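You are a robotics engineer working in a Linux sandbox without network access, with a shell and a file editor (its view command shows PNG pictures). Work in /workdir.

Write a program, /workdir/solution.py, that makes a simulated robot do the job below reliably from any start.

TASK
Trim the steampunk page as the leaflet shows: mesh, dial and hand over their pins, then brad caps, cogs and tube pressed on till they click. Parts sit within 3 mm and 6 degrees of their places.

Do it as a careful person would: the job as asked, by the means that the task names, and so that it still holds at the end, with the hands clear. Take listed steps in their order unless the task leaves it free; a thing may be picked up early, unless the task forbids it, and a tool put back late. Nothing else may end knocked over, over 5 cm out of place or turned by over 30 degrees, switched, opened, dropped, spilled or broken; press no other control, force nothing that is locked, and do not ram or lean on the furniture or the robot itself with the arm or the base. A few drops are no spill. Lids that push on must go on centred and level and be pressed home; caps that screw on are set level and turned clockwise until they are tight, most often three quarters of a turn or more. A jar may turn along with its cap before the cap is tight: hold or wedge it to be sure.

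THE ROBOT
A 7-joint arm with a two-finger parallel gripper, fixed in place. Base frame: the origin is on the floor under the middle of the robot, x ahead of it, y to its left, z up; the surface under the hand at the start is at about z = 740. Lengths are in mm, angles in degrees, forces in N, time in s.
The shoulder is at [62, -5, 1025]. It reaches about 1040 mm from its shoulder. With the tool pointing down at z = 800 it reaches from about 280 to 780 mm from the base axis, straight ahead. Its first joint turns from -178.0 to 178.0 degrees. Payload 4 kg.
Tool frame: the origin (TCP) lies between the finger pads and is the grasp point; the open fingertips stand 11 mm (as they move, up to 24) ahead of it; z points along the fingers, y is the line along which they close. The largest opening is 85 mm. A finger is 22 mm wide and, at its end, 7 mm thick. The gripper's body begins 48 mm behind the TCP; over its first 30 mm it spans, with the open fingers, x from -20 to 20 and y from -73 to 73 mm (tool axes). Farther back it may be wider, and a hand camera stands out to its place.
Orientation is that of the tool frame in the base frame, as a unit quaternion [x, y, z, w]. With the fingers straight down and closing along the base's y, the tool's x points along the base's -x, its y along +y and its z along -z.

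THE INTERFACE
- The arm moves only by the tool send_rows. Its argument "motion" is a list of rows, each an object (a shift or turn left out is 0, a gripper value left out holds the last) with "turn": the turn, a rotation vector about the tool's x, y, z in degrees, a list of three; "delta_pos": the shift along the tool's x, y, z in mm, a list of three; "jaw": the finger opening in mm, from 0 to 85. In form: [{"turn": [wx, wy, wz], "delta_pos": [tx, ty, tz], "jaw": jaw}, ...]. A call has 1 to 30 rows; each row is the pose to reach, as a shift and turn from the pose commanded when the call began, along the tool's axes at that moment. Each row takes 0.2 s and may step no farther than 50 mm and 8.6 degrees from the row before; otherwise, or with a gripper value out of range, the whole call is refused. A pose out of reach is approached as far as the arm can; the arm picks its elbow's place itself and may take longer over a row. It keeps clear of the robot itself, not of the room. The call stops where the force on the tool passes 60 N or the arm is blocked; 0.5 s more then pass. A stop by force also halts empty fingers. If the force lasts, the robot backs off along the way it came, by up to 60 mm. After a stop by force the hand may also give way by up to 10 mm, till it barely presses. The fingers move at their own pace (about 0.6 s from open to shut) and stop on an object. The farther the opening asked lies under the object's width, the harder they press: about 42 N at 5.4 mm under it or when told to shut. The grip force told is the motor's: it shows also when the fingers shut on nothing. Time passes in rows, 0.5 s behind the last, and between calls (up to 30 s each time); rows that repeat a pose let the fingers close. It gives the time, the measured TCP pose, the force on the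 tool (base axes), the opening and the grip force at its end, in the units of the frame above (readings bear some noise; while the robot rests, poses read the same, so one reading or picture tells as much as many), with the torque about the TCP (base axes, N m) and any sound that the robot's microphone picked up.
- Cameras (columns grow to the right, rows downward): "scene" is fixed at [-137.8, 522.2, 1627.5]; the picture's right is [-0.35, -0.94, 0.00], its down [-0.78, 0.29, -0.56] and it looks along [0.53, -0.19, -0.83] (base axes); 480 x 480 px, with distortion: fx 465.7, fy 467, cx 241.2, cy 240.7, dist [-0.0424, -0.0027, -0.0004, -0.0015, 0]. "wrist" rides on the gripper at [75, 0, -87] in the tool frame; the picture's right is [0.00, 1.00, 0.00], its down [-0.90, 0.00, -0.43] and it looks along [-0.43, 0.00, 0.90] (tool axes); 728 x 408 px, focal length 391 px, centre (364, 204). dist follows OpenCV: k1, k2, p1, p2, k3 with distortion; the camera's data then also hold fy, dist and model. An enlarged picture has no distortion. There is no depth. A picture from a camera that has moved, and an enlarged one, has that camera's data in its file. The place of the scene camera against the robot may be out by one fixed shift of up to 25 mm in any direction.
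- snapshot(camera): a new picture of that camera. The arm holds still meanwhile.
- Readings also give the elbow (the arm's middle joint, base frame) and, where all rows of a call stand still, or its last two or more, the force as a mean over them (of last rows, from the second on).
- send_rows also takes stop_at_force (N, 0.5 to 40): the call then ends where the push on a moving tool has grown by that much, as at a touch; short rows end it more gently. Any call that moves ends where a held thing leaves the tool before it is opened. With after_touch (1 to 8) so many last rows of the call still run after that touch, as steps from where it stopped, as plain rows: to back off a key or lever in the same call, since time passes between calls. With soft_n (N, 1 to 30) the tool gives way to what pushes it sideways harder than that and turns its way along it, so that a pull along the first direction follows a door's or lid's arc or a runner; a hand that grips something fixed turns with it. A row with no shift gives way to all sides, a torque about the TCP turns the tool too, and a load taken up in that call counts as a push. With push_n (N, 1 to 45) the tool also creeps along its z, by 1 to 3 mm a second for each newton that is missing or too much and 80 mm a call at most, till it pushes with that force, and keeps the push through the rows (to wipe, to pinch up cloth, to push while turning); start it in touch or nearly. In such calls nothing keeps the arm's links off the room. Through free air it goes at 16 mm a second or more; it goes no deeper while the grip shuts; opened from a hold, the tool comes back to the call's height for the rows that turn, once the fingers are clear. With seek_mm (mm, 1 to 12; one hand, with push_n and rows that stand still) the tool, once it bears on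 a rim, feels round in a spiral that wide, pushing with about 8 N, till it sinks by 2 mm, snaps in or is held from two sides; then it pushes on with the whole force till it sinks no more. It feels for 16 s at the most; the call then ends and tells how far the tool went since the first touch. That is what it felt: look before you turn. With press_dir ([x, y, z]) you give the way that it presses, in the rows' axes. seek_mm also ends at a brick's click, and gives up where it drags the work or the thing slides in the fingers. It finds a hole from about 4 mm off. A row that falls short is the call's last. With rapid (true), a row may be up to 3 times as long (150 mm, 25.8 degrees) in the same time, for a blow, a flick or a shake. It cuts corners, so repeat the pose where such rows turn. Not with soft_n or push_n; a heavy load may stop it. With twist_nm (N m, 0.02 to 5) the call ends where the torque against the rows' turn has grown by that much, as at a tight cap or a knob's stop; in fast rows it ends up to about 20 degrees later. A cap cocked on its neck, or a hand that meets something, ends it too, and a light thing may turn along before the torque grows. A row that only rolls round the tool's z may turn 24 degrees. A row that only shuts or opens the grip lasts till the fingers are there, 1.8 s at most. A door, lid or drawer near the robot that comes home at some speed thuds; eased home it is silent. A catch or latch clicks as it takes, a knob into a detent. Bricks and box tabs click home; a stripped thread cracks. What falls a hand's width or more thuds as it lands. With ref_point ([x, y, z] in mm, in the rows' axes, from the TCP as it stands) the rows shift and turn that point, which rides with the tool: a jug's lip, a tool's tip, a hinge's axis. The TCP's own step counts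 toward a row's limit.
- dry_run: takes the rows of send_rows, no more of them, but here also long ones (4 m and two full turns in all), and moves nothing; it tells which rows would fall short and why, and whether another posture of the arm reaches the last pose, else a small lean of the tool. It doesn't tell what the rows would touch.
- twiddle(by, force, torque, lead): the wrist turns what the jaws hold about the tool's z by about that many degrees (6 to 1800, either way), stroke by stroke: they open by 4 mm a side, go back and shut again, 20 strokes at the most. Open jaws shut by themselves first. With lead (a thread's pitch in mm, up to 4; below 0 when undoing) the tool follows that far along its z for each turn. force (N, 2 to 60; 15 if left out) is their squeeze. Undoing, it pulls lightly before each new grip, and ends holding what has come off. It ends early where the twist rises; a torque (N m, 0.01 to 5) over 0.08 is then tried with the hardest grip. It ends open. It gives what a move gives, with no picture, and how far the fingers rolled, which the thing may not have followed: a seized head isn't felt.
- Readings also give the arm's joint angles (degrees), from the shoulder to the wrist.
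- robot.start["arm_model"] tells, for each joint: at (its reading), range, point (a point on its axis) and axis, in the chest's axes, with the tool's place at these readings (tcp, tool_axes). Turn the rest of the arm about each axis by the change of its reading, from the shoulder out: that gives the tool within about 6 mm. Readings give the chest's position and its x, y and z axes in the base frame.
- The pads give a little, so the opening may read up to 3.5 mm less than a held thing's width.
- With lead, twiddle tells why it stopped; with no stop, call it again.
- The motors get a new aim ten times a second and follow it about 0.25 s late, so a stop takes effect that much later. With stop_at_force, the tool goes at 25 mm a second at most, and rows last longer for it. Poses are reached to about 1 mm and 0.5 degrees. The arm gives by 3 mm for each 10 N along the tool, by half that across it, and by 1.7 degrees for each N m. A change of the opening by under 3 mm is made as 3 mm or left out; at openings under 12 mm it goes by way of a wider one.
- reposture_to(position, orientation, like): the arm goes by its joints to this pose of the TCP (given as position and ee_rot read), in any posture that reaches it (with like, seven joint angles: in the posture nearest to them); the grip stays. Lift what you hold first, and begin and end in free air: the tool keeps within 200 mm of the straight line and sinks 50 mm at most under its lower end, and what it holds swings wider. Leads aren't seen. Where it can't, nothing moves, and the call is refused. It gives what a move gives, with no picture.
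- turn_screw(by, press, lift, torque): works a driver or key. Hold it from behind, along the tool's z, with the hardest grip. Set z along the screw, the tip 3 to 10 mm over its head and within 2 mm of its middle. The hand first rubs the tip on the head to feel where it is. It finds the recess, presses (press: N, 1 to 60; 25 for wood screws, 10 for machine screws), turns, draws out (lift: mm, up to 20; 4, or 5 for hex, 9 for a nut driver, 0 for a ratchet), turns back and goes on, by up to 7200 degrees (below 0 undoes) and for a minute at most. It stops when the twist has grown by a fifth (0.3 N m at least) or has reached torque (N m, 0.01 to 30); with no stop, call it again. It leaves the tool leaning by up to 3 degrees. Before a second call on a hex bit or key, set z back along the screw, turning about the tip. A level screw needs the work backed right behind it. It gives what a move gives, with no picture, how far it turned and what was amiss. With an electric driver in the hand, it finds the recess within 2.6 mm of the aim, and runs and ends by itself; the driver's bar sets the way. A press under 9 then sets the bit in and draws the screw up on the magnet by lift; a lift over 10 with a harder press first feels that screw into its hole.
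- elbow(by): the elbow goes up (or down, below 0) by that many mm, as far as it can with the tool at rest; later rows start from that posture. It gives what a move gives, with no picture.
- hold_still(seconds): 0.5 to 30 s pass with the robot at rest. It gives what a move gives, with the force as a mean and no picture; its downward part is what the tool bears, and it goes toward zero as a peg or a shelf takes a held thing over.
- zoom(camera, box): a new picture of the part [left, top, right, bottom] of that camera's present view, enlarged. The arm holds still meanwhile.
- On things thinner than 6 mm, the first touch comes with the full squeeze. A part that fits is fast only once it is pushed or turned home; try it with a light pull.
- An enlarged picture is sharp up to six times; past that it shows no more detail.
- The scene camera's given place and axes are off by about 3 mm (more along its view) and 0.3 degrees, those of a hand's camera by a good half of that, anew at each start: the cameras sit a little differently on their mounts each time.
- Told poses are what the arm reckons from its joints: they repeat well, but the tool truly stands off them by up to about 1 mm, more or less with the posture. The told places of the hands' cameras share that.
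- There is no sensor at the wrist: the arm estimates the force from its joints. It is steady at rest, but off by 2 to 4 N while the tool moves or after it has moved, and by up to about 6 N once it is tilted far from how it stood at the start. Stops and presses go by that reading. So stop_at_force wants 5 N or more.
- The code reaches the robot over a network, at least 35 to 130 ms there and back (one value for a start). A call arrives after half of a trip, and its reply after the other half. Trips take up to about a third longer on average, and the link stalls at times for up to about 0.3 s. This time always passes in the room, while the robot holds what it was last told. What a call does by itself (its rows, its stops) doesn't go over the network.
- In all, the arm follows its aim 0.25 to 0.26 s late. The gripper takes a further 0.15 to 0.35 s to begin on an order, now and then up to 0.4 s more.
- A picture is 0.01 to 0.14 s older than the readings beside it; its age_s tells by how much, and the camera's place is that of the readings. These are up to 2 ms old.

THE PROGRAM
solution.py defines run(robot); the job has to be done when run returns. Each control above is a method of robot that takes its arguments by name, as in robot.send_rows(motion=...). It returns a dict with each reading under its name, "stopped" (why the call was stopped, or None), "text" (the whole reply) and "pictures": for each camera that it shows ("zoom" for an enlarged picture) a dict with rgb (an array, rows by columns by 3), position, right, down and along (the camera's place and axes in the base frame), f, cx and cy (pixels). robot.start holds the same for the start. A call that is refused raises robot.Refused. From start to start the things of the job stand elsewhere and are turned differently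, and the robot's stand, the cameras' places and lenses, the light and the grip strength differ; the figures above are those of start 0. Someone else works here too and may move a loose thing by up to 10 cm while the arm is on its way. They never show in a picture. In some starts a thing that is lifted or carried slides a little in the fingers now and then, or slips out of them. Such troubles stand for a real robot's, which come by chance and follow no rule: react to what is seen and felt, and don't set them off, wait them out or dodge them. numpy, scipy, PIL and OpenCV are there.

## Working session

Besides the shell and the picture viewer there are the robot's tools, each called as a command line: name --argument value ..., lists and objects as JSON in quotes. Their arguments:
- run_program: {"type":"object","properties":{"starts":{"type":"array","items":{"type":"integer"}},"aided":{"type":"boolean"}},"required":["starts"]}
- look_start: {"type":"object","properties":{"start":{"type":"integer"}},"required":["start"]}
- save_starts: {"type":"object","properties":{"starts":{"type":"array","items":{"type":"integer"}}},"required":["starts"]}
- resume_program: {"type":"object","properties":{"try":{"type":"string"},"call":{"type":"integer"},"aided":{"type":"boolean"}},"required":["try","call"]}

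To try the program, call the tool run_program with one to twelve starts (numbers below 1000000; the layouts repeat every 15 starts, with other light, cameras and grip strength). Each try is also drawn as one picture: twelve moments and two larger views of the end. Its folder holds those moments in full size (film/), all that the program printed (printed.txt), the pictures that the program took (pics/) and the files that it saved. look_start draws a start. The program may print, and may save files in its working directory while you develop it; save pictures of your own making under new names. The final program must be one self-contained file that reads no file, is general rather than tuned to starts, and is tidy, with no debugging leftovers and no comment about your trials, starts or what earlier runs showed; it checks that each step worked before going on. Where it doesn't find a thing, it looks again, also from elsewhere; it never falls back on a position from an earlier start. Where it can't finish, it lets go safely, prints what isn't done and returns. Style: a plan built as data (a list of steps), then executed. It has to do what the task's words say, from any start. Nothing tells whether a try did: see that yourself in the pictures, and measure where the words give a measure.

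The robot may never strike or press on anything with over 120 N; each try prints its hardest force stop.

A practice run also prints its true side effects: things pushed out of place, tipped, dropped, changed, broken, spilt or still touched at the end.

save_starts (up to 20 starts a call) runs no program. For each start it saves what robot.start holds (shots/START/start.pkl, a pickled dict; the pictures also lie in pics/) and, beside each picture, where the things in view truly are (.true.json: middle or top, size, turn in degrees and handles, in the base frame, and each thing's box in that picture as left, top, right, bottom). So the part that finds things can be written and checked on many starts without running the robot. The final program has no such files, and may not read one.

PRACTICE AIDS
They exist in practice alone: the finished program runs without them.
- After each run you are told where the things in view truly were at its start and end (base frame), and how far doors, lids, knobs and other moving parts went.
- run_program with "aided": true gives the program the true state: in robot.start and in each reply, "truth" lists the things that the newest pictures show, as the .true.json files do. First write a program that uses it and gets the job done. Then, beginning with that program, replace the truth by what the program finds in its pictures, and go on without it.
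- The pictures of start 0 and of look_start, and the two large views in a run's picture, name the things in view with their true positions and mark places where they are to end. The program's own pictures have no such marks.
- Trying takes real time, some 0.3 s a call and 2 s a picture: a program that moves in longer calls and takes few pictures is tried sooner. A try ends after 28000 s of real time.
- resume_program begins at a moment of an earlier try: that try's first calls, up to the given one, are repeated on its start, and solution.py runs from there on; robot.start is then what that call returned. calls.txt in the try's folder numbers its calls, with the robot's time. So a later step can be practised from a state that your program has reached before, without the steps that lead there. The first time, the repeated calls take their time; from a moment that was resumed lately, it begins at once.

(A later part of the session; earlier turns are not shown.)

```bash
cd /workdir; grep -v "seen\|elbow\| pre \| page \|grip cost" runs/013_start2/log.txt | cut -c1-120 | tail -n +55 | head -100
```

```text
 check 0.88 [0.4 0. 1. ] [-0.6 -0.5 0. ] [-0.2 0.3 0.2]
 ! stopped in row 17: the force on the tool changed by as much [-0.8, -1.3, 2.2]
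 touch [-0. 0.4 1.9] [-0.8, -1.3, 2.2]
 push 10 [-0.1 0.6 1.5] [-1.2, -2.3, 9.7]
 push 18 [-0. 1. 1.2] [-2.4, -4.3, 16.9]
 ! snap [-3.6, -5.0, 25.8]
 push 26 [0.2 0.9 0.1] [-3.6, -5.0, 25.8]
 eased [-0.9 -0.8 0.7] [-1.3, -1.0, 2.2]
 lifted [-0.6 -0.9 11.5] [-0.1, -0.2, 0.2]
 check 0.68 [ 0.4 0.3 -1. ] [1.6 0.3 0. ] [-0.3 0.3 -0.1]
== cap 436.4
 close cap 0.83 [ 87.1 -164.4 -6.4] tilt 0
 gripped [ 0.2 -0.1 0.2 -0. 0.1 -0.1] 13.2 22.4 [-0.4, -2.1, 0.6]
 gauge 0.75 [-0.5 0.3 0.2] [ 0.5 0.3 -0. ]
 down [0.4 0.2 2. ] [-1.3, -0.9, 4.7]
 check 0.83 [0.4 0.3 1.5] [ 1. -0.5 -0. ] [ 0.1 0.5 -0.1]
 ! stopped in row 13: the force on the tool changed by as much [-0.8, -0.9, 2.1]
 touch [-0. -0. 2.5] [-0.8, -0.9, 2.1]
 push 10 [0.3 0.3 1.8] [-2.7, -3.3, 10.5]
 ! snap [-3.7, -4.7, 18.0]
 push 18 [0.2 0.5 0.8] [-3.7, -4.7, 18.0]
 eased [-0.9 -0.8 1.3] [-0.4, 0.0, 1.5]
 lifted [-0. -0.2 11.4] [-1.0, -0.3, -0.5]
 check 0.86 [0. 0.1 0.6] [ 0.9 -0.1 -0. ] [0.2 0.5 0.2]
== large cog 500.4
 close large cog 0.90 [-214.1 -104.4 3. ] tilt 0
 gripped [-0.2 0.1 0.6 -0.2 0.1 0.1] 13.5 26.7 [0.1, -0.7, 1.2]
 gauge 0.83 [-0.5 -0. 0.3] [-0.2 -0.1 -0.1]
 down [-0. 0.4 1.3] [-0.3, -0.2, 6.2]
 check 0.88 [0. 0.4 1.3] [-0.2 0. -0.2] [ 0.1 0.3 -0.3]
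 ! stopped in row 15: the force on the tool changed by as much [-0.5, -1.6, 2.2]
 touch [-0.2 0.3 4. ] [-0.5, -1.6, 2.2]
 push 10 [-0.1 0.4 3.6] [-1.8, -3.2, 9.7]
 push 18 [-0.1 0.4 3.4] [-2.0, -4.1, 17.6]
 push 26 [0.1 0.2 3.3] [-4.4, -5.0, 25.6]
 push 33 [-0. 0.2 2.8] [-4.2, -6.1, 32.9]
 ! snap [-4.4, -6.2, 38.8]
 push 39 [ 0.1 -0.2 2.1] [-4.4, -6.2, 38.8]
 eased [-1.4 -2. 2.8] [-0.1, -1.4, 3.7]
 lifted [-1.1 -2. 12.3] [0.6, -0.1, 0.0]
 check 0.88 [0. 0. 0.3] [-0. -0.1 -0.2] [0. 0.1 0.1]
== middle cog 574.1
 close middle cog 0.59 [-323. -121.8 -1.3] tilt 17
 gripped [ 0.3 0.4 0.1 0.1 -0.2 0.1] 13.5 27.4 [-1.3, -0.5, 0.8]
 gauge 0.76 [ 0.4 0.5 -0.5] [ 0.1 -0.3 0.5]
 down [0.4 0.4 1.1] [0.3, -0.8, 3.6]
 check 0.84 [ 0.1 -0.1 1.2] [-0.2 -0. 0.8] [ 0.2 0.6 -0.2]
 ! stopped in row 16: the force on the tool changed by as much [-0.3, -0.9, 2.5]
 touch [0.4 0.6 4. ] [-0.3, -0.9, 2.5]
 push 10 [0.3 0.6 3.6] [-0.9, -2.3, 10.9]
 push 18 [0.2 0.7 3.4] [-2.1, -4.2, 18.4]
 ! snap [-4.3, -5.4, 25.7]
 push 26 [0. 0.5 2.2] [-4.3, -5.4, 25.7]
 eased [-0.2 -1.1 3. ] [-0.4, 0.1, 2.1]
 lifted [-0.5 -0.3 13. ] [-1.1, -0.7, 0.8]
 check 0.59 [0.1 0.1 0.2] [0.3 0. 0.7] [-0.1 0.7 -0.1]
== small cog 640.3
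 close small cog 0.82 [-219.2 34.9 3. ] tilt 0
 gripped [-0.4 -0.4 -0.3 -0.1 -0.1 -0.1] 14.0 32.8 [-0.5, -0.3, 0.2]
 gauge 0.57 [0.2 0.5 0.1] [ 0.3 -0. 0. ]
 down [ 0.2 -0.1 1. ] [-2.4, -0.8, 3.9]
 check 0.74 [-0.2 -0.3 1.1] [ 0.1 -0.2 -0. ] [0.3 0.7 0. ]
 ! stopped in row 15: the force on the tool changed by as much [-1.4, -0.3, 2.3]
 touch [0.2 0.2 4. ] [-1.4, -0.3, 2.3]
 push 10 [0.2 0.5 3.6] [-1.7, -1.4, 10.6]
 push 18 [0.2 0.6 3.2] [-3.4, -3.3, 18.0]
 push 26 [0.1 0.6 3. ] [-3.4, -4.4, 24.8]
 ! snap [-5.1, -6.3, 32.3]
 push 33 [0.2 0.8 2. ] [-5.1, -6.3, 32.3]
 eased [-1.8 -1.2 2.8] [-1.2, -0.5, 1.8]
 lifted [-1.3 -1. 13. ] [-0.3, 0.1, 0.8]
 check 0.72 [-0.1 0.1 0.2] [-0.1 0.3 -0. ] [-0.1 0.8 0.3]
== tube 712.5
 close tube 0.65 [-370.9 126.7 -6.3] tilt 89
 gripped [-0. 0.1 -0.2 -0. -0. -0.2] 58.1 23.3 [-0.4, 1.0, 2.9]
 gauge 0.61 [-0.8 -0.1 0.3] [-0.1 -0. -0. ]
 down [-0.3 -0.2 -0. ] [-0.4, -1.2, 1.5]
 check 0.74 [ 0.4 0.3 -0.4] [ 0. -0.1 0. ] [-0.2 0.5 0.6]
 ! stopped in row 16: the force on the tool changed by as much [-0.7, -0.3, 2.5]
 touch [ 0.3 0.2 -0. ] [-0.7, -0.3, 2.5]
 push 10 [ 0.5 0.5 -0.4] [-0.2, -1.5, 11.6]
 ! snap [-0.9, -3.6, 17.9]
 push 18 [ 0.5 0.7 -0.5] [-0.9, -3.6, 17.9]
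 eased [-0.5 -0.5 0.4] [-0.4, -0.7, 1.4]
 lifted [ 0.3 -0.3 10. ] [-0.6, -0.1, 1.7]
 check 0.80 [-0.2 0.1 0.4] [ 0.1 -0.1 0. ] [-0.1 0.7 -0.3]
== final 776.9
 check 0.81 [0.7 1. 1.5] [ 0.2 0.6 -0.4] [ 0.4 0.5 -0.3]
dial True
 check 0.66 [ 0.3 -0.5 -0.3] [0.2 1.6 3. ] [-0.2 0.6 -0.1]
hand True
 check 0.80 [-0.1 0.1 -0. ] [ 0.1 1.3 -0. ] [ 0.2 1. -0.1]
cap True
 check 0.86 [0.1 0. 0.1] [ 0.3 0. -0. ] [-0.1 0.9 0.4]
cap True
 check 0.83 [ 0.1 -0.2 0.5] [ 0.1 -0.9 0. ] [-0. 0.9 0.6]
cap True
 check 0.87 [0. 0.1 0. ] [ 0.1 -0. -0.2] [-0.2 0.5 -0.1]
large cog True
 check 0.86 [0. 0. 0.3] [ 0.2 -0. 0.7] [-0.1 0.8 0.2]
```

```bash
cd /workdir; grep -v "seen\|elbow\| pre \| page \|push\|eased\|lifted\|touch\|stopped in row" runs/013_start0/log.txt | cut -c1-110 | head -130
```

```text
calibrated [-0.44 -0.1 -0.87 0.12 0.05 -0.07] [378.38 413.47 752.65] [ 0.02 -0.03 -44.98] 0.23 [2088, 2316, 17
== mesh 45.7
 close mesh 0.87 [-165.3 65.1 5.2] tilt 0
 grip cost 1.84 ((0.0), (0.0), (61), ([ 0. , 0. , -1.49]), (7.7), (-0.3))
 gripped [ 0.3 -0.5 -0. 0. 0.1 -0.3] 50.1 23.9 [0.1, 0.3, 0.4]
 gauge 0.83 [-0.4 -0. 0.2] [-0.1 -0.5 0.2]
 down [ 0.5 -0. 0.7] [-1.2, -1.9, 2.6]
 check 0.87 [ 7.3 6.3 -0.2] [ 0.2 -0. -0.1] [-0.1 0.4 0.3]
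TROUBLE it does not sit right
 close mesh 0.87 [-49.3 35.6 0.5] tilt 0
 grip cost 2.80 None
 grip cost 9.00 None
 grip cost 9.00 None
TROUBLE there is no way to take it
 close mesh 0.93 [-49.2 35.8 1.2] tilt 0
 grip cost 2.80 None
 grip cost 3.22 ((0.0), (0.0), (61), ([ 0. , 0. , -0.79]), (0.4), (0.4))
 gripped [ 0.7 -1. -2.8 0. 0.4 -0.1] 45.9 0.1 [-0.6, -1.9, 2.5]
TROUBLE the fingers missed it
 close mesh 0.92 [-50.2 35.6 1.2] tilt 0
 grip cost 2.80 None
 grip cost 3.64 ((0.0), (0.0), (61), ([ 0. , 0. , -0.79]), (0.4), (0.4))
 gripped [-1.2 0.8 -3.5 0. 0. -0. ] 41.7 0.5 [-1.8, -0.3, 4.8]
TROUBLE the fingers missed it
 close mesh 0.94 [-51.1 35.5 1.2] tilt 0
 grip cost 2.80 None
 grip cost 4.02 ((0.0), (0.0), (61), ([ 0. , 0. , -0.79]), (0.4), (0.4))
 gripped [ 0.9 0. -2.6 0.1 -0.1 0.2] 45.1 0.4 [0.6, -2.0, 3.5]
TROUBLE the fingers missed it
 close mesh 0.93 [-50.4 35.6 1.2] tilt 0
 grip cost 2.80 None
 grip cost 4.44 ((0.0), (0.0), (61), ([ 0. , 0. , -0.79]), (0.4), (0.4))
 gripped [-0.8 0.6 -2.5 0.1 -0.4 -0.1] 45.1 0.5 [-1.3, -2.5, 4.5]
TROUBLE the fingers missed it
== dial 186.1
 close dial 0.84 [321. 116.6 -2.6] tilt 15
 grip cost 1.01 ((15.0), (0.0), (66), ([ 0. , 0. , -2.92]), (0.9), (0.8))
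 gripped [ 0.2 -0. 0.1 0.1 -0.1 0.3] 54.0 25.8 [-1.8, -1.9, 1.3]
 gauge 0.89 [ 0.1 -0.1 0.1] [-0.1 -0.2 -0.2]
 down [-0.4 -0.4 0.1] [-0.7, -0.7, -0.1]
 check 0.89 [-0.4 -0.1 0.3] [ 0. 0. -0.2] [-0.2 -0.2 -0.1]
== hand 239.9
 close hand 0.96 [248.6 56.5 0. ] tilt 0
 grip cost 0.80 ((0.0), (0.0), (23.4), ([ 0. , 0. , -2.9]), (1.0), (1.1))
 gripped [-0.2 0.2 -0.2 -0.3 -0. -0.2] 12.0 19.2 [1.7, -1.1, 0.1]
 gauge 0.78 [-0.3 0.3 0.1] [-0.1 -0.4 -1.5]
 down [-0.2 0.3 -0.1] [-0.3, -1.7, 0.3]
 check 0.77 [0.1 0.1 0.1] [ 1.4 -0.7 -1.6] [-0.4 -0.3 -0. ]
== cap 301.6
 close cap 0.90 [ 125.8 -128. 2. ] tilt 0
 grip cost 0.52 ((0.0), (0.0), (24.6), ([ 0. , 0. , -3.59]), (1.2), (1.3))
 gripped [-0.3 0.2 0.2 -0.3 -0.2 -0.1] 13.2 41.9 [-0.6, -1.1, 1.4]
 gauge 0.81 [-0. -0.1 0.3] [-0.5 -0.1 -0. ]
 down [0.3 0.2 0.8] [-0.9, -1.5, 4.1]
 check 0.75 [0.3 0.2 1. ] [-0.2 -0.1 -0. ] [-0.2 -0.3 0.1]
 ! snap [-2.6, -6.1, 17.3]
 check 0.79 [-0.1 0. -0.1] [-0.3 0.9 0. ] [-0.2 0.2 -0.2]
== cap 356.4
 close cap 0.80 [288. -53. 2.] tilt 0
 grip cost 0.52 ((0.0), (0.0), (24.6), ([ 0. , 0. , -3.59]), (1.2), (1.3))
 gripped [-0.2 -0.3 -0. -0. -0.3 0. ] 13.7 24.8 [0.0, -0.4, 0.2]
TROUBLE it slipped out of the fingers
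 close cap 0.94 [ 31.9 -157.8 -7. ] tilt 0
 grip cost 0.64 ((0.0), (0.0), (24.6), ([ 3.5 , 0. , -3.59]), (1.2), (1.3))
 gripped [ 0.2 0. 0. -0.1 -0.1 -0.1] 13.2 41.9 [-1.0, -1.6, 1.1]
 gauge 0.84 [-0.2 -0. 0.4] [-0.4 0.2 0. ]
 down [ 0.3 -0.1 0.3] [0.0, -1.2, 1.3]
 check 0.84 [0.3 0.1 1. ] [-0.6 0.2 0. ] [-0.3 0.3 0. ]
 ! snap [-3.8, -6.1, 25.6]
 check 0.86 [ 0. 0.1 -0.2] [-0.1 0.5 0. ] [-0.2 0.2 -0.2]
== cap 441.8
 close cap 0.70 [224. -43.9 1.7] tilt 167
 grip cost 2.80 None
 grip cost 5.16 ((37.0), (15.0), (24.6), ([-7. , -0. , -3.59]), (1.6), (-0.1))
 gripped [-0.5 -0.2 -0.6 -0.2 -0.1 -0.1] 13.7 25.1 [0.4, 2.2, 0.0]
 gauge 0.97 [-1.9 -0.1 1.1] [ 0.4 -0.4 -0. ]
 close cap 0.54 [215.1 -40.6 2.5] tilt 87
 grip cost 2.80 None
 grip cost 2.74 ((47.0), (7.0), (24.6), ([ 7. , 0. , -3.59]), (1.1), (1.7))
 gripped [-0.1 0.1 -0.3 -0. -0.1 0.2] 13.2 31.0 [-1.6, -4.5, 1.5]
 gauge 0.84 [-0.1 -0.2 -0.1] [ 0.4 -0.2 -0. ]
 close cap 0.83 [226.5 -42.5 1.5] tilt 1
 grip cost 0.59 ((1.0), (0.0), (24.6), ([ 0. , 0. , -2.89]), (1.2), (1.6))
 gripped [-0.2 -0.1 -0.1 -0.1 -0.1 -0.2] 13.2 41.1 [-0.3, -2.6, 2.2]
 gauge 0.84 [-0.1 0. 0.3] [ 1.2 -0.1 -0. ]
 down [0.1 0.6 0.7] [0.1, -3.0, 4.3]
 check 0.83 [-0. 0.2 1.6] [-0.2 0.5 -0. ] [-0.3 0. -0.1]
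 ! snap [-4.9, -5.5, 17.9]
 check 0.86 [0. 0. 0.5] [ 0.5 -0.5 0. ] [-0.2 0.2 0. ]
== large cog 604.6
 close large cog 0.20 [-298.6 20.1 3. ] tilt 0
 close large cog 0.15 [-286.6 12.2 3. ] tilt 0
 close large cog 0.16 [-305.8 32.6 3. ] tilt 0
TROUBLE it was not found
TROUBLE it was not found
 close large cog 0.90 [-155.2 -44.8 3. ] tilt 0
 grip cost 0.65 ((0.0), (0.0), (24.6), ([ 0. , 0. , -2.89]), (4.3), (6.2))
 gripped [ 0.1 0.1 -0. 0.2 0.1 -0.3] 13.7 41.9 [0.3, 0.5, 0.5]
 gauge 0.78 [-0.4 -0. 0.1] [-0. -0.2 -3.4]
 down [0.1 0.3 1.2] [-0.8, -2.7, 4.2]
 check 0.83 [ 0.1 -0.1 1.4] [ 0. -0.1 -0.1] [-0.2 0.4 0.2]
 ! snap [-4.9, -7.7, 33.3]
 check 0.87 [-0. 0.1 0.1] [ 0. 0. -0.2] [-0. 0.1 -0. ]
== middle cog 892.9
 close middle cog 0.23 [-203.7 -116.5 3. ] tilt 0
TROUBLE it was not found
TROUBLE it was not found
TROUBLE it was not found
TROUBLE it was not found
TROUBLE it was not found
TROUBLE it was not found
== small cog 1431.6
 close small cog 0.74 [-203.4 -115.7 3.4] tilt 0
 grip cost 0.65 ((0.0), (0.0), (24.6), ([ 0. , 0. , -2.89]), (4.6), (6.2))
 gripped [ 0.1 -0. -0.1 0.1 -0.2 -0.2] 13.7 41.6 [-1.3, -2.2, 0.2]
 gauge 0.59 [0.3 0. 0.2] [-0.2 0.1 0.3]
 down [ 0.5 -0. 1.3] [-0.9, -0.9, 2.8]
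 check 0.73 [ 0.1 -0.4 1.2] [-0.1 0.1 0.3] [-0.2 0.3 0.1]
 ! snap [-5.9, -7.3, 32.7]
 check 0.74 [-0. 0. 0.1] [ 0. -0. 0.3] [ 0.1 -0.1 -0.2]
== tube 1507.3
 close tube 0.76 [-290.2 134.9 2.9] tilt 90
 grip cost 0.21 ((10.0), (0.0), (24), ([ 0. , -0. , -2.19]), (2.2), (9.0))
 gripped [ 0.1 0.6 0.7 -0.1 0.1 0.2] 14.0 26.7 [-2.2, -3.7, 0.5]
 gauge 0.84 [ 0. 0.4 -0.2] [-0.2 0.6 0. ]
 down [ 0.4 0.1 -0.3] [0.5, -2.3, 0.6]
 check 0.82 [ 0.1 -0.8 -0. ] [0. 0. 0.] [-0.1 0.2 -0. ]
 ! snap [-3.4, -5.3, 25.1]
 check 0.79 [ 0.1 -0.1 0.4] [ 0. -0. -0.] [-0.1 0.4 0.2]
== final 1573.2
```

```bash
cd /workdir; wc -l src/*.py build.py dev/lib2.py; cat build.py; cat src/a_geo.py src/b_vis.py
```

```text
  128 src/a_geo.py
  290 src/b_vis.py
  154 src/c_models.py
   75 src/d_kin.py
  107 src/e_arm.py
  215 src/f_g_ground.py
  102 src/f_h_grip.py
  186 src/g_job.py
  244 src/h_fit.py
    9 build.py
   77 dev/lib2.py
 1587 total
import glob,sys,re
src=''.join(open(f).read() for f in sorted(glob.glob('/workdir/src/*.py')))
if sys.argv[1:]==['final']:
    src=''.join(l for l in src.splitlines(True) if '#DEV' not in l).rstrip()+'\n'
else:
    src+=open('/workdir/dev/hooks.py').read()
    for f in sys.argv[1:]: src+='\n\n'+open(f'/workdir/dev/{f}.py').read()
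open('/workdir/solution.py','w').write(src)
compile(src,'solution.py','exec')
"""Trims the steampunk page: finds page and parts by their edges, then fits the parts one by one.

Poses are 4 x 4 matrices in mm. The page's frame has its origin in the middle of its printed face,
x to the right, y towards its top and z up. A part's frame has its origin at the foot of its bore.
"""
import contextlib
import itertools
import math
from dataclasses import dataclass, field

import cv2
import numpy as np
from numpy.linalg import inv, norm
from scipy import ndimage
from scipy.optimize import least_squares
from scipy.spatial.transform import Rotation as Rot


class Trouble(Exception):
    """A step did not work."""


# ---------------------------------------------------------------- geometry

def pose(R=np.eye(3), t=(0, 0, 0)):
    T = np.eye(4)
    T[:3, :3], T[:3, 3] = R, t
    return T


def turn(axis, degrees):
    return Rot.from_euler(axis, degrees, degrees=True).as_matrix()


def shift(x=0, y=0, z=0):
    return pose(t=(x, y, z))


def nudge(x):
    """The pose for a shift (mm) and a rotation vector (degrees)."""
    return pose(Rot.from_rotvec(x[3:6], degrees=True).as_matrix(), x[:3])


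def offset(A, B):
    """Shift and rotation vector from pose A to pose B, in A's axes."""
    D = inv(A) @ B
    return np.r_[D[:3, 3], Rot.from_matrix(D[:3, :3]).as_rotvec(degrees=True)]


def between(A, B, step):
    """Poses on the straight way from A to B, at most step mm and 7 degrees apart."""
    x = offset(A, B)
    n = max(1, math.ceil(norm(x[:3]) / step), math.ceil(norm(x[3:]) / 7))
    return [A @ nudge(x * k / n) for k in range(1, n + 1)]


def apply(T, points):
    return np.asarray(points, float) @ T[:3, :3].T + T[:3, 3]


def unit(v):
    return v / (norm(v, axis=-1, keepdims=True) + 1e-12)


def bearing(v):
    return math.degrees(math.atan2(v[1], v[0]))


def slant(v):
    """The angle between unit vectors and straight up."""
    return np.degrees(np.arccos(np.clip(v[..., 2], -1, 1)))


def swing(a, b):
    """The least rotation that takes the unit vector a to b."""
    axis = np.cross(a, b)
    return Rot.from_rotvec(unit(axis) * math.atan2(norm(axis), a @ b)).as_matrix()


def down(yaw, tilt=0):
    """Fingers down, the hand camera looking towards yaw; tilt leans the fingers that way."""
    return turn('z', yaw) @ turn('y', -tilt) @ np.diag([-1., 1., -1.])


def polar(radius, degrees):
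    a = np.radians(degrees)
    return np.stack([radius * np.cos(a), radius * np.sin(a)], -1)


def circle(radius, centre=(0, 0)):
    return polar(radius, np.arange(0, 360, 5.0)) + centre


def box(width, depth, centre=(0, 0), corner=0.0):
    out = []
    for k, sign in enumerate([(1, 1), (-1, 1), (-1, -1), (1, -1)]):
        arc = polar(corner, 90 * k + np.linspace(0, 90, 5 if corner else 1))
        out.append(arc + np.array(sign) * (width / 2 - corner, depth / 2 - corner))
    return np.vstack(out) + centre


def spin(outline, degrees, centre=(0, 0)):
    return outline @ turn('z', degrees)[:2, :2].T + centre


def gear(teeth, tip, root, phase=0.26, wider=0.0):
    at = (np.arange(teeth)[:, None] + phase + np.array([-.26, -.12, .12, .26, .5])) * 360 / teeth
    at += np.degrees(wider / tip) * np.array([-1, -1, 1, 1, 0])
    return polar(np.array([root, tip, tip, root, root]), at).reshape(-1, 2)


def windows(spokes, inner, outer, width):
    out = []
    for k in range(spokes):
        arcs = []
        for r in (outer, inner):
            gap = np.degrees(np.arcsin(width / 2 / r))
            arcs.append(polar(r, k * 360 / spokes + np.linspace(gap, 360 / spokes - gap, 9)))
        out.append(np.vstack([arcs[0], arcs[1][::-1]]))
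    return out


def skin(low, high, step):
    """Points on the faces of a box."""
    grid = np.stack(np.meshgrid(*[np.linspace(a, b, math.ceil((b - a) / step) + 1) for a, b in zip(low, high)]), -1).reshape(-1, 3)
    return grid[(np.isclose(grid, low) | np.isclose(grid, high)).any(1)]


# ---------------------------------------------------------------- seeing

class Shape:
    """A rigid thing as the edges that a camera may see and the space that it fills."""
    CELL = 0.25

    def __init__(self, step):
        self.step = step
        self.marks = np.zeros((0, 7))
        self.barrels, self.slabs, self.cells = [], [], None
        self.middle, self.sketches = np.zeros(3), {}
        self.colour, self.spots = None, None

    def line(self, outline, z, shade=0, closed=True):
        """An edge at the height z; shade is 1 where its inside is darker, -1 where lighter."""
        p = np.vstack([outline, outline[:1]]) if closed else np.asarray(outline, float)
        run = np.r_[0, np.cumsum(norm(np.diff(p, axis=0), axis=1))]
        n = max(1, round(run[-1] / self.step))
        s = (np.arange(n) + .5) * run[-1] / n
        before, here, after = (np.c_[np.interp(s + d, run, p[:, 0]), np.interp(s + d, run, p[:, 1]), np.full(n, z)]
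                               for d in (-.25, 0, .25))
        straight = norm(after - before, axis=1) > 0.48
        self.marks = np.vstack([self.marks, np.c_[here, unit(after - before), np.full(n, shade)][straight]])
        return self

    def plate(self, outlines, z0, z1):
        """A flat piece: its outer outline, then those of its holes."""
        for o in outlines:
            self.line(o, z0).line(o, z1)
        self.slabs.append((outlines, z0, z1))
        return self

    def lathe(self, profile, rings=(), bore=0.0, centre=(0, 0)):
        """A round piece from (radius, height) pairs; rings are the pairs that show as edges."""
        for (r0, z0), (r1, z1) in zip(profile, profile[1:]):
            if r0 == r1:
                self.barrels.append((np.array(centre, float), r0, z0, z1))
            cuts = np.linspace(0, 1, 2 if r0 == r1 else 6)
            for a, b in zip(cuts, cuts[1:]):
                rim = circle(min(r0 + (r1 - r0) * a, r0 + (r1 - r0) * b), centre)
                self.slabs.append(([rim] + ([circle(bore, centre)] if bore else []), z0 + (z1 - z0) * a, z0 + (z1 - z0) * b))
        for r, z in rings:
            self.line(circle(r, centre), z)
        return self

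    def fill(self):
        corners = np.vstack([np.c_[o[0], np.full(len(o[0]), z)] for o, z0, z1 in self.slabs for z in (z0, z1)])
        self.low, self.high = corners.min(0), corners.max(0)
        self.middle = (self.low + self.high) / 2
        self.radius = norm(corners - self.middle, axis=1).max()
        self.origin = self.low - 2 * self.CELL
        nx, ny, nz = np.ceil((self.high - self.origin) / self.CELL).astype(int) + 3
        self.cells = np.zeros((nz, ny, nx), bool)
        heights = self.origin[2] + np.arange(nz) * self.CELL
        for outlines, z0, z1 in self.slabs:
            mask = np.zeros((ny, nx), np.uint8)
            cv2.fillPoly(mask, [np.round((o - self.origin[:2]) / self.CELL * 16).astype(np.int32) for o in outlines], 1, shift=4)
            self.cells[(heights >= z0 - 1e-6) & (heights <= z1 + 1e-6)] |= mask > 0
        self.cells = ndimage.binary_erosion(self.cells)
        return self

    def paint(self, colour, z0, z1, radius=99.0):
        """Names the colour that the thing has between two heights."""
        p = np.random.default_rng(0).uniform(self.low, self.high, (5000, 3))
        self.colour = colour
        self.spots = p[self.inside(p) & (p[:, 2] > z0) & (p[:, 2] < z1) & (norm(p[:, :2], axis=1) < radius)][:40]
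        return self

    def inside(self, p):
        i = np.clip(np.round((p - self.origin) / self.CELL).astype(int), 0, np.array(self.cells.shape[::-1]) - 1)
        return self.cells[i[..., 2], i[..., 1], i[..., 0]]

    def edges(self, eye):
        """The edge marks (point, direction, shade) that show from the eye, in the thing's frame."""
        marks = [self.marks]
        for centre, r, z0, z1 in self.barrels:
            d = eye[:2] - centre
            if np.hypot(*d) > 3 * r:
                for side in (-1, 1):
                    x, y = centre + polar(r, np.degrees(math.atan2(d[1], d[0]) + side * math.acos(r / np.hypot(*d))))
                    marks += [[x, y, z, 0, 0, 1, 0] for z in np.arange(z0 + self.step / 2, z1, self.step)]
        marks = np.vstack(marks)
        if self.cells is not None:
            marks = marks[~self.inside(marks[:, None, :3] + unit(eye - marks[:, :3])[:, None] * SIGHT[:, None]).any(1)]
        return marks

    def sketch(self, eye):
        """A sample of the edge marks that show from about that direction."""
        key = tuple(np.round(4 * unit(eye - self.middle)))
        if key not in self.sketches:
            self.sketches[key] = np.random.default_rng(0).permutation(self.edges(self.middle + 200 * unit(np.array(key))))[:160]
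        return self.sketches[key]


SIGHT = np.r_[0.4:3:0.4, 3:20:1.0]  # steps along a line of sight
COLOUR = 0.3  # the weight of colour beside edges


class View:
    """A picture and the pose of its camera."""

    def __init__(self, pic, mount=np.eye(4), wood=(205, 160, 108)):
        self.rgb, self.wood = np.ascontiguousarray(pic['rgb']), np.asarray(wood, float)
        self.told = pose(Rot.from_matrix(np.array([pic['right'], pic['down'], pic['along']]).T).as_matrix(), pic['position'])
        self.T = self.told @ mount
        self.f = np.array([pic['f'], pic.get('fy', pic['f'])], float)
        self.c = np.array([pic['cx'], pic['cy']], float) - 0.5
        self.size = np.array(self.rgb.shape[1::-1])
        if np.any(pic.get('dist', 0)):
            K = np.array([[self.f[0], 0, self.c[0]], [0, self.f[1], self.c[1]], [0, 0, 1]])
            self.rgb = cv2.undistort(self.rgb, K, np.array(pic['dist'], float))
        self.blocked = np.zeros(self.rgb.shape[:2], np.uint8)
        self.blurs = {}
        self.tool, self.gap = None, 0  # a held part shows between the fingers

    def project(self, points, T=None):
        T = self.T if T is None else T
        d = (np.asarray(points, float) - T[:3, 3]) @ T[:3, :3]
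        return self.c + self.f * d[..., :2] / np.maximum(d[..., 2:], 1)

    def cast(self, uv, z):
        """Where the pixels' rays meet the level z."""
        uv = np.asarray(uv, float)
        d = np.concatenate([(uv - self.c) / self.f, np.ones(uv.shape[:-1] + (1,))], -1) @ self.T[:3, :3].T
        return self.T[:3, 3] + d * (z - self.T[2, 3]) / np.minimum(d[..., 2:], -1e-3)

    def scale(self, point):
        """Pixels per mm at the point."""
        return self.f[0] / max(1, (point - self.T[:3, 3]) @ self.T[:3, 2])

    def frames(self, uv):
        return ((uv > 2) & (uv < self.size - 3)).all(-1)

    def shows(self, uv):
        i = np.clip(np.round(uv).astype(int), 0, self.size - 1)
        return self.frames(uv) & (self.blocked[i[..., 1], i[..., 0]] == 0)

    def hide(self, points):
        """Leaves out the patch of the picture that the points span."""
        cv2.fillConvexPoly(self.blocked, cv2.convexHull(np.round(self.project(points)).astype(np.int32)), 1)

    def smooth(self, sigma):
        if sigma not in self.blurs:
            self.blurs[sigma] = cv2.GaussianBlur(self.rgb.astype(np.float32), (0, 0), sigma)
        return self.blurs[sigma]

    def sample(self, uv, sigma=1.0):
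        flat = np.asarray(uv, np.float32).reshape(len(uv), -1, 2)
        return cv2.remap(self.smooth(sigma), flat, None, cv2.INTER_LINEAR, borderMode=cv2.BORDER_REPLICATE).reshape(np.shape(uv)[:-1] + (3,))

    def tint(self, rgb, name):
        """How surely, 0 to 1, these colours are of the named sort; the board's wood is the reference."""
        r, g, b = np.moveaxis(np.log(rgb / self.wood + 0.08), -1, 0)
        return np.clip({'red': 4 * (r + b - 2 * g - 0.25), 'teal': 4 * (g - r - 0.35), 'grey': 7 * (b - r - 0.16),
                        'dark': np.maximum(7 * (b - r - 0.16), -4 * (r + 0.8))}[name], 0, 1)

    def outline(self, shape, T):
        """The shape's edge marks in view at the pose T, their pixels and their normals."""
        marks = shape.edges(apply(inv(T), self.T[:3, 3]))
        uv = self.project(apply(T, marks[:, :3]))
        along = unit(self.project(apply(T, marks[:, :3] + 0.1 * marks[:, 3:6])) - uv)
        ok = self.shows(uv)
        if self.tool is not None:
            ok |= self.frames(uv) & (np.abs(apply(inv(self.tool) @ T, marks[:, :3])[:, 1]) < self.gap / 2)
        return marks[ok], uv[ok], along[ok, ::-1] * (1, -1)

    def match(self, shape, T, reach):
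        """For the shape's edge points the picture's edges within reach (pixels) and their weights."""
        marks, uv, normal = self.outline(shape, T)
        points = marks[:, :3]
        if not len(points):
            return points, uv, normal, np.zeros(0)
        step = max(0.5, reach / 10)
        s = np.arange(-round(reach / step) - 2, round(reach / step) + 3) * step
        side = normal[:, ::-1] * (1, -1)
        line = uv[:, None] + s[:, None] * normal[:, None]
        sigma = 0.8 if reach < 6 else 1.5
        left, mid, right = (self.sample(line + k * sigma * side[:, None], sigma) for k in (-1, 0, 1))
        slope = ((left + mid + right)[:, 2:] - (left + mid + right)[:, :-2]) / (6 * step)
        across = norm(slope, axis=-1)
        along = norm(right - left, axis=-1)[:, 1:-1] / (2 * sigma)
        g, s = across[:, 1:-1], s[2:-2]
        peak = (g >= across[:, :-2]) & (g > across[:, 2:]) & (along[:, 1:-1] < 0.7 * g)
        peak &= slope[:, 1:-1].sum(-1) * marks[:, 6:] <= 0
        strength = g / (g + 4.0)
        k = np.argmax(peak * strength * np.exp(-0.7 * (s / reach) ** 2), 1)
        n = np.arange(len(k))
        a, b, c = across[n, k], across[n, k + 1], across[n, k + 2]
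        shift = s[k] + step * np.clip(0.5 * (a - c) / np.minimum(a - 2 * b + c, -1e-6), -1, 1)
        return points, uv + shift[:, None] * normal, normal, peak[n, k] * strength[n, k] ** 2


def fit(shape, views, T, reach=3.0, prior=None, spread=None):
    """The pose near T at which the shape's edges lie on those in the views. reach is how far off
    T may be (mm); spread says how far (mm, degrees, in the thing's axes) it may differ from prior."""
    prior = T if prior is None else prior
    stiff = 1 / np.array((20, 20, 20, 40, 40, 40) if spread is None else spread, float)
    for mm in [r for r in (6, 4, 2.5, 1.6, 1.0, 0.6) if r <= reach] + [0.4, 0.25]:
        found = []
        for v in views:
            px = max(1.5, mm * v.scale(T[:3, 3]))
            found.append((v, px) + v.match(shape, T, px))
        for _ in range(3):
            H, b = np.diag(stiff ** 2), -stiff ** 2 * offset(prior, T)
            for v, px, points, target, normal, weight in found:
                if not len(points):
                    continue
                C = inv(v.T) @ T
                d = apply(C, points)
                miss = ((v.c + v.f * d[:, :2] / d[:, 2:] - target) * normal).sum(1)
                pull = normal * v.f / d[:, 2:]
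                g = np.c_[pull, -(pull * d[:, :2]).sum(1) / d[:, 2]] @ C[:3, :3]
                J = np.c_[g, np.radians(np.cross(points, g))]
                w = weight / (1 + (miss / (0.35 * px)) ** 2) ** 2 / (0.7 * px) ** 2
                H, b = H + J.T @ (J * w[:, None]), b - J.T @ (w * miss)
            T = T @ nudge(np.linalg.solve(H, b))
    return T


def agreement(shape, views, T):
    """The share of the shape's edges, 0 to 1, that the views show where the pose T puts them."""
    total = count = 0
    for v in views:
        px = max(1.2, 0.25 * v.scale(T[:3, 3]))
        points, target, normal, weight = v.match(shape, T, px)
        total, count = total + np.minimum(1, 2 * weight).sum(), count + len(points)
    return total / max(count, 0.15 * len(shape.marks))


class Chart:
    """A view redrawn from above round a point, as how clearly an edge of each direction shows."""
    BINS = 12

    def __init__(self, shape, view, centre, reach, cell):
        self.shape, self.eye, self.centre, self.cell = shape, view.T[:3, 3], centre, cell
        self.n, self.m = math.ceil(1.3 * shape.radius / cell), math.ceil(reach / cell)
        axis = np.arange(-2 * (self.n + self.m), 2 * (self.n + self.m) + 1) * cell / 2
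        uv = view.project(centre + np.stack(np.meshgrid(axis, axis, 0, indexing='ij'), -1)[:, :, 0])
        rgb = view.sample(uv, max(0.6, round(0.3 * cell * view.scale(centre), 1)))
        gx, gy = np.gradient(np.sqrt(rgb + 8), axis=(0, 1))
        xx, yy, xy = (gx * gx).sum(-1), (gy * gy).sum(-1), (gx * gy).sum(-1)
        weight = cv2.erode(view.shows(uv).astype(np.uint8), None) / (xx + yy + 0.015)
        a, b = (cv2.GaussianBlur(f * weight, (0, 0), 1.2)[::2, ::2] for f in (xx - yy, 2 * xy))
        layers = [-a * math.cos(t) - b * math.sin(t) for t in np.arange(self.BINS) * 2 * np.pi / self.BINS]
        if shape.colour:
            layers.append(view.tint(rgb[::2, ::2], shape.colour))
        self.patches = np.lib.stride_tricks.sliding_window_view(np.float32(layers), (2 * self.m + 1,) * 2, axis=(1, 2))

    def flatten(self, p):
        return (self.eye + (p - self.eye) * (self.centre[2] - self.eye[2]) / (p[:, 2:] - self.eye[2]) - self.centre)[:, :2]

    def gather(self, layer, p):
        i = np.clip(np.round(p / self.cell).astype(int) + self.n, 0, 2 * self.n)
        return self.patches[layer, i[:, 0], i[:, 1]].sum(0) / len(p)

    def best(self, R):
        """The best score of the shape in this attitude, and where its middle then seems to be."""
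        T = pose(R, self.centre - R @ self.shape.middle)
        marks = self.shape.sketch((self.eye - T[:3, 3]) @ R)
        p = self.flatten(apply(T, marks[:, :3]))
        d = self.flatten(apply(T, marks[:, :3] + marks[:, 3:6])) - p
        score = self.gather(np.round(np.arctan2(d[:, 1], d[:, 0]) / np.pi * self.BINS).astype(int) % self.BINS, p)
        if self.shape.colour:
            score += COLOUR * (self.gather(self.BINS, self.flatten(apply(T, self.shape.spots))) - 1)
        k = np.unravel_index(score.argmax(), score.shape)
        return score[k], self.centre + np.r_[np.array(k) - self.m, 0] * self.cell


def search(shape, views, centre, attitudes, reach, cell):
    """For each attitude the score and pose at which the shape suits the views best; best first."""
    charts, found = [Chart(shape, v, centre, reach, cell) for v in views], []
    for R in attitudes:
        scores, spots = zip(*(c.best(R) for c in charts))
        middle, apart = spots[0], 0
        if len(charts) > 1:
            across = [np.eye(3) - np.outer(ray, ray) for ray in (unit(s - c.eye) for s, c in zip(spots, charts))]
            middle = np.linalg.solve(sum(across), sum(A @ s for A, s in zip(across, spots)))
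            apart = norm(across[0] @ (middle - spots[0])) + max(0, abs(middle[2] - centre[2]) - 12)
        found.append((np.mean(scores) - 0.03 * apart, pose(R, middle - R @ shape.middle)))
    return sorted(found, key=lambda f: -f[0])


def merit(shape, views, T):
    """How well the views bear out the shape's edges and colour at the pose T."""
    if not shape.colour:
        return agreement(shape, views, T)
    tint = np.mean([v.tint(v.sample(v.project(apply(T, shape.spots))), shape.colour) for v in views])
    return agreement(shape, views, T) + COLOUR * (tint - 1)
```

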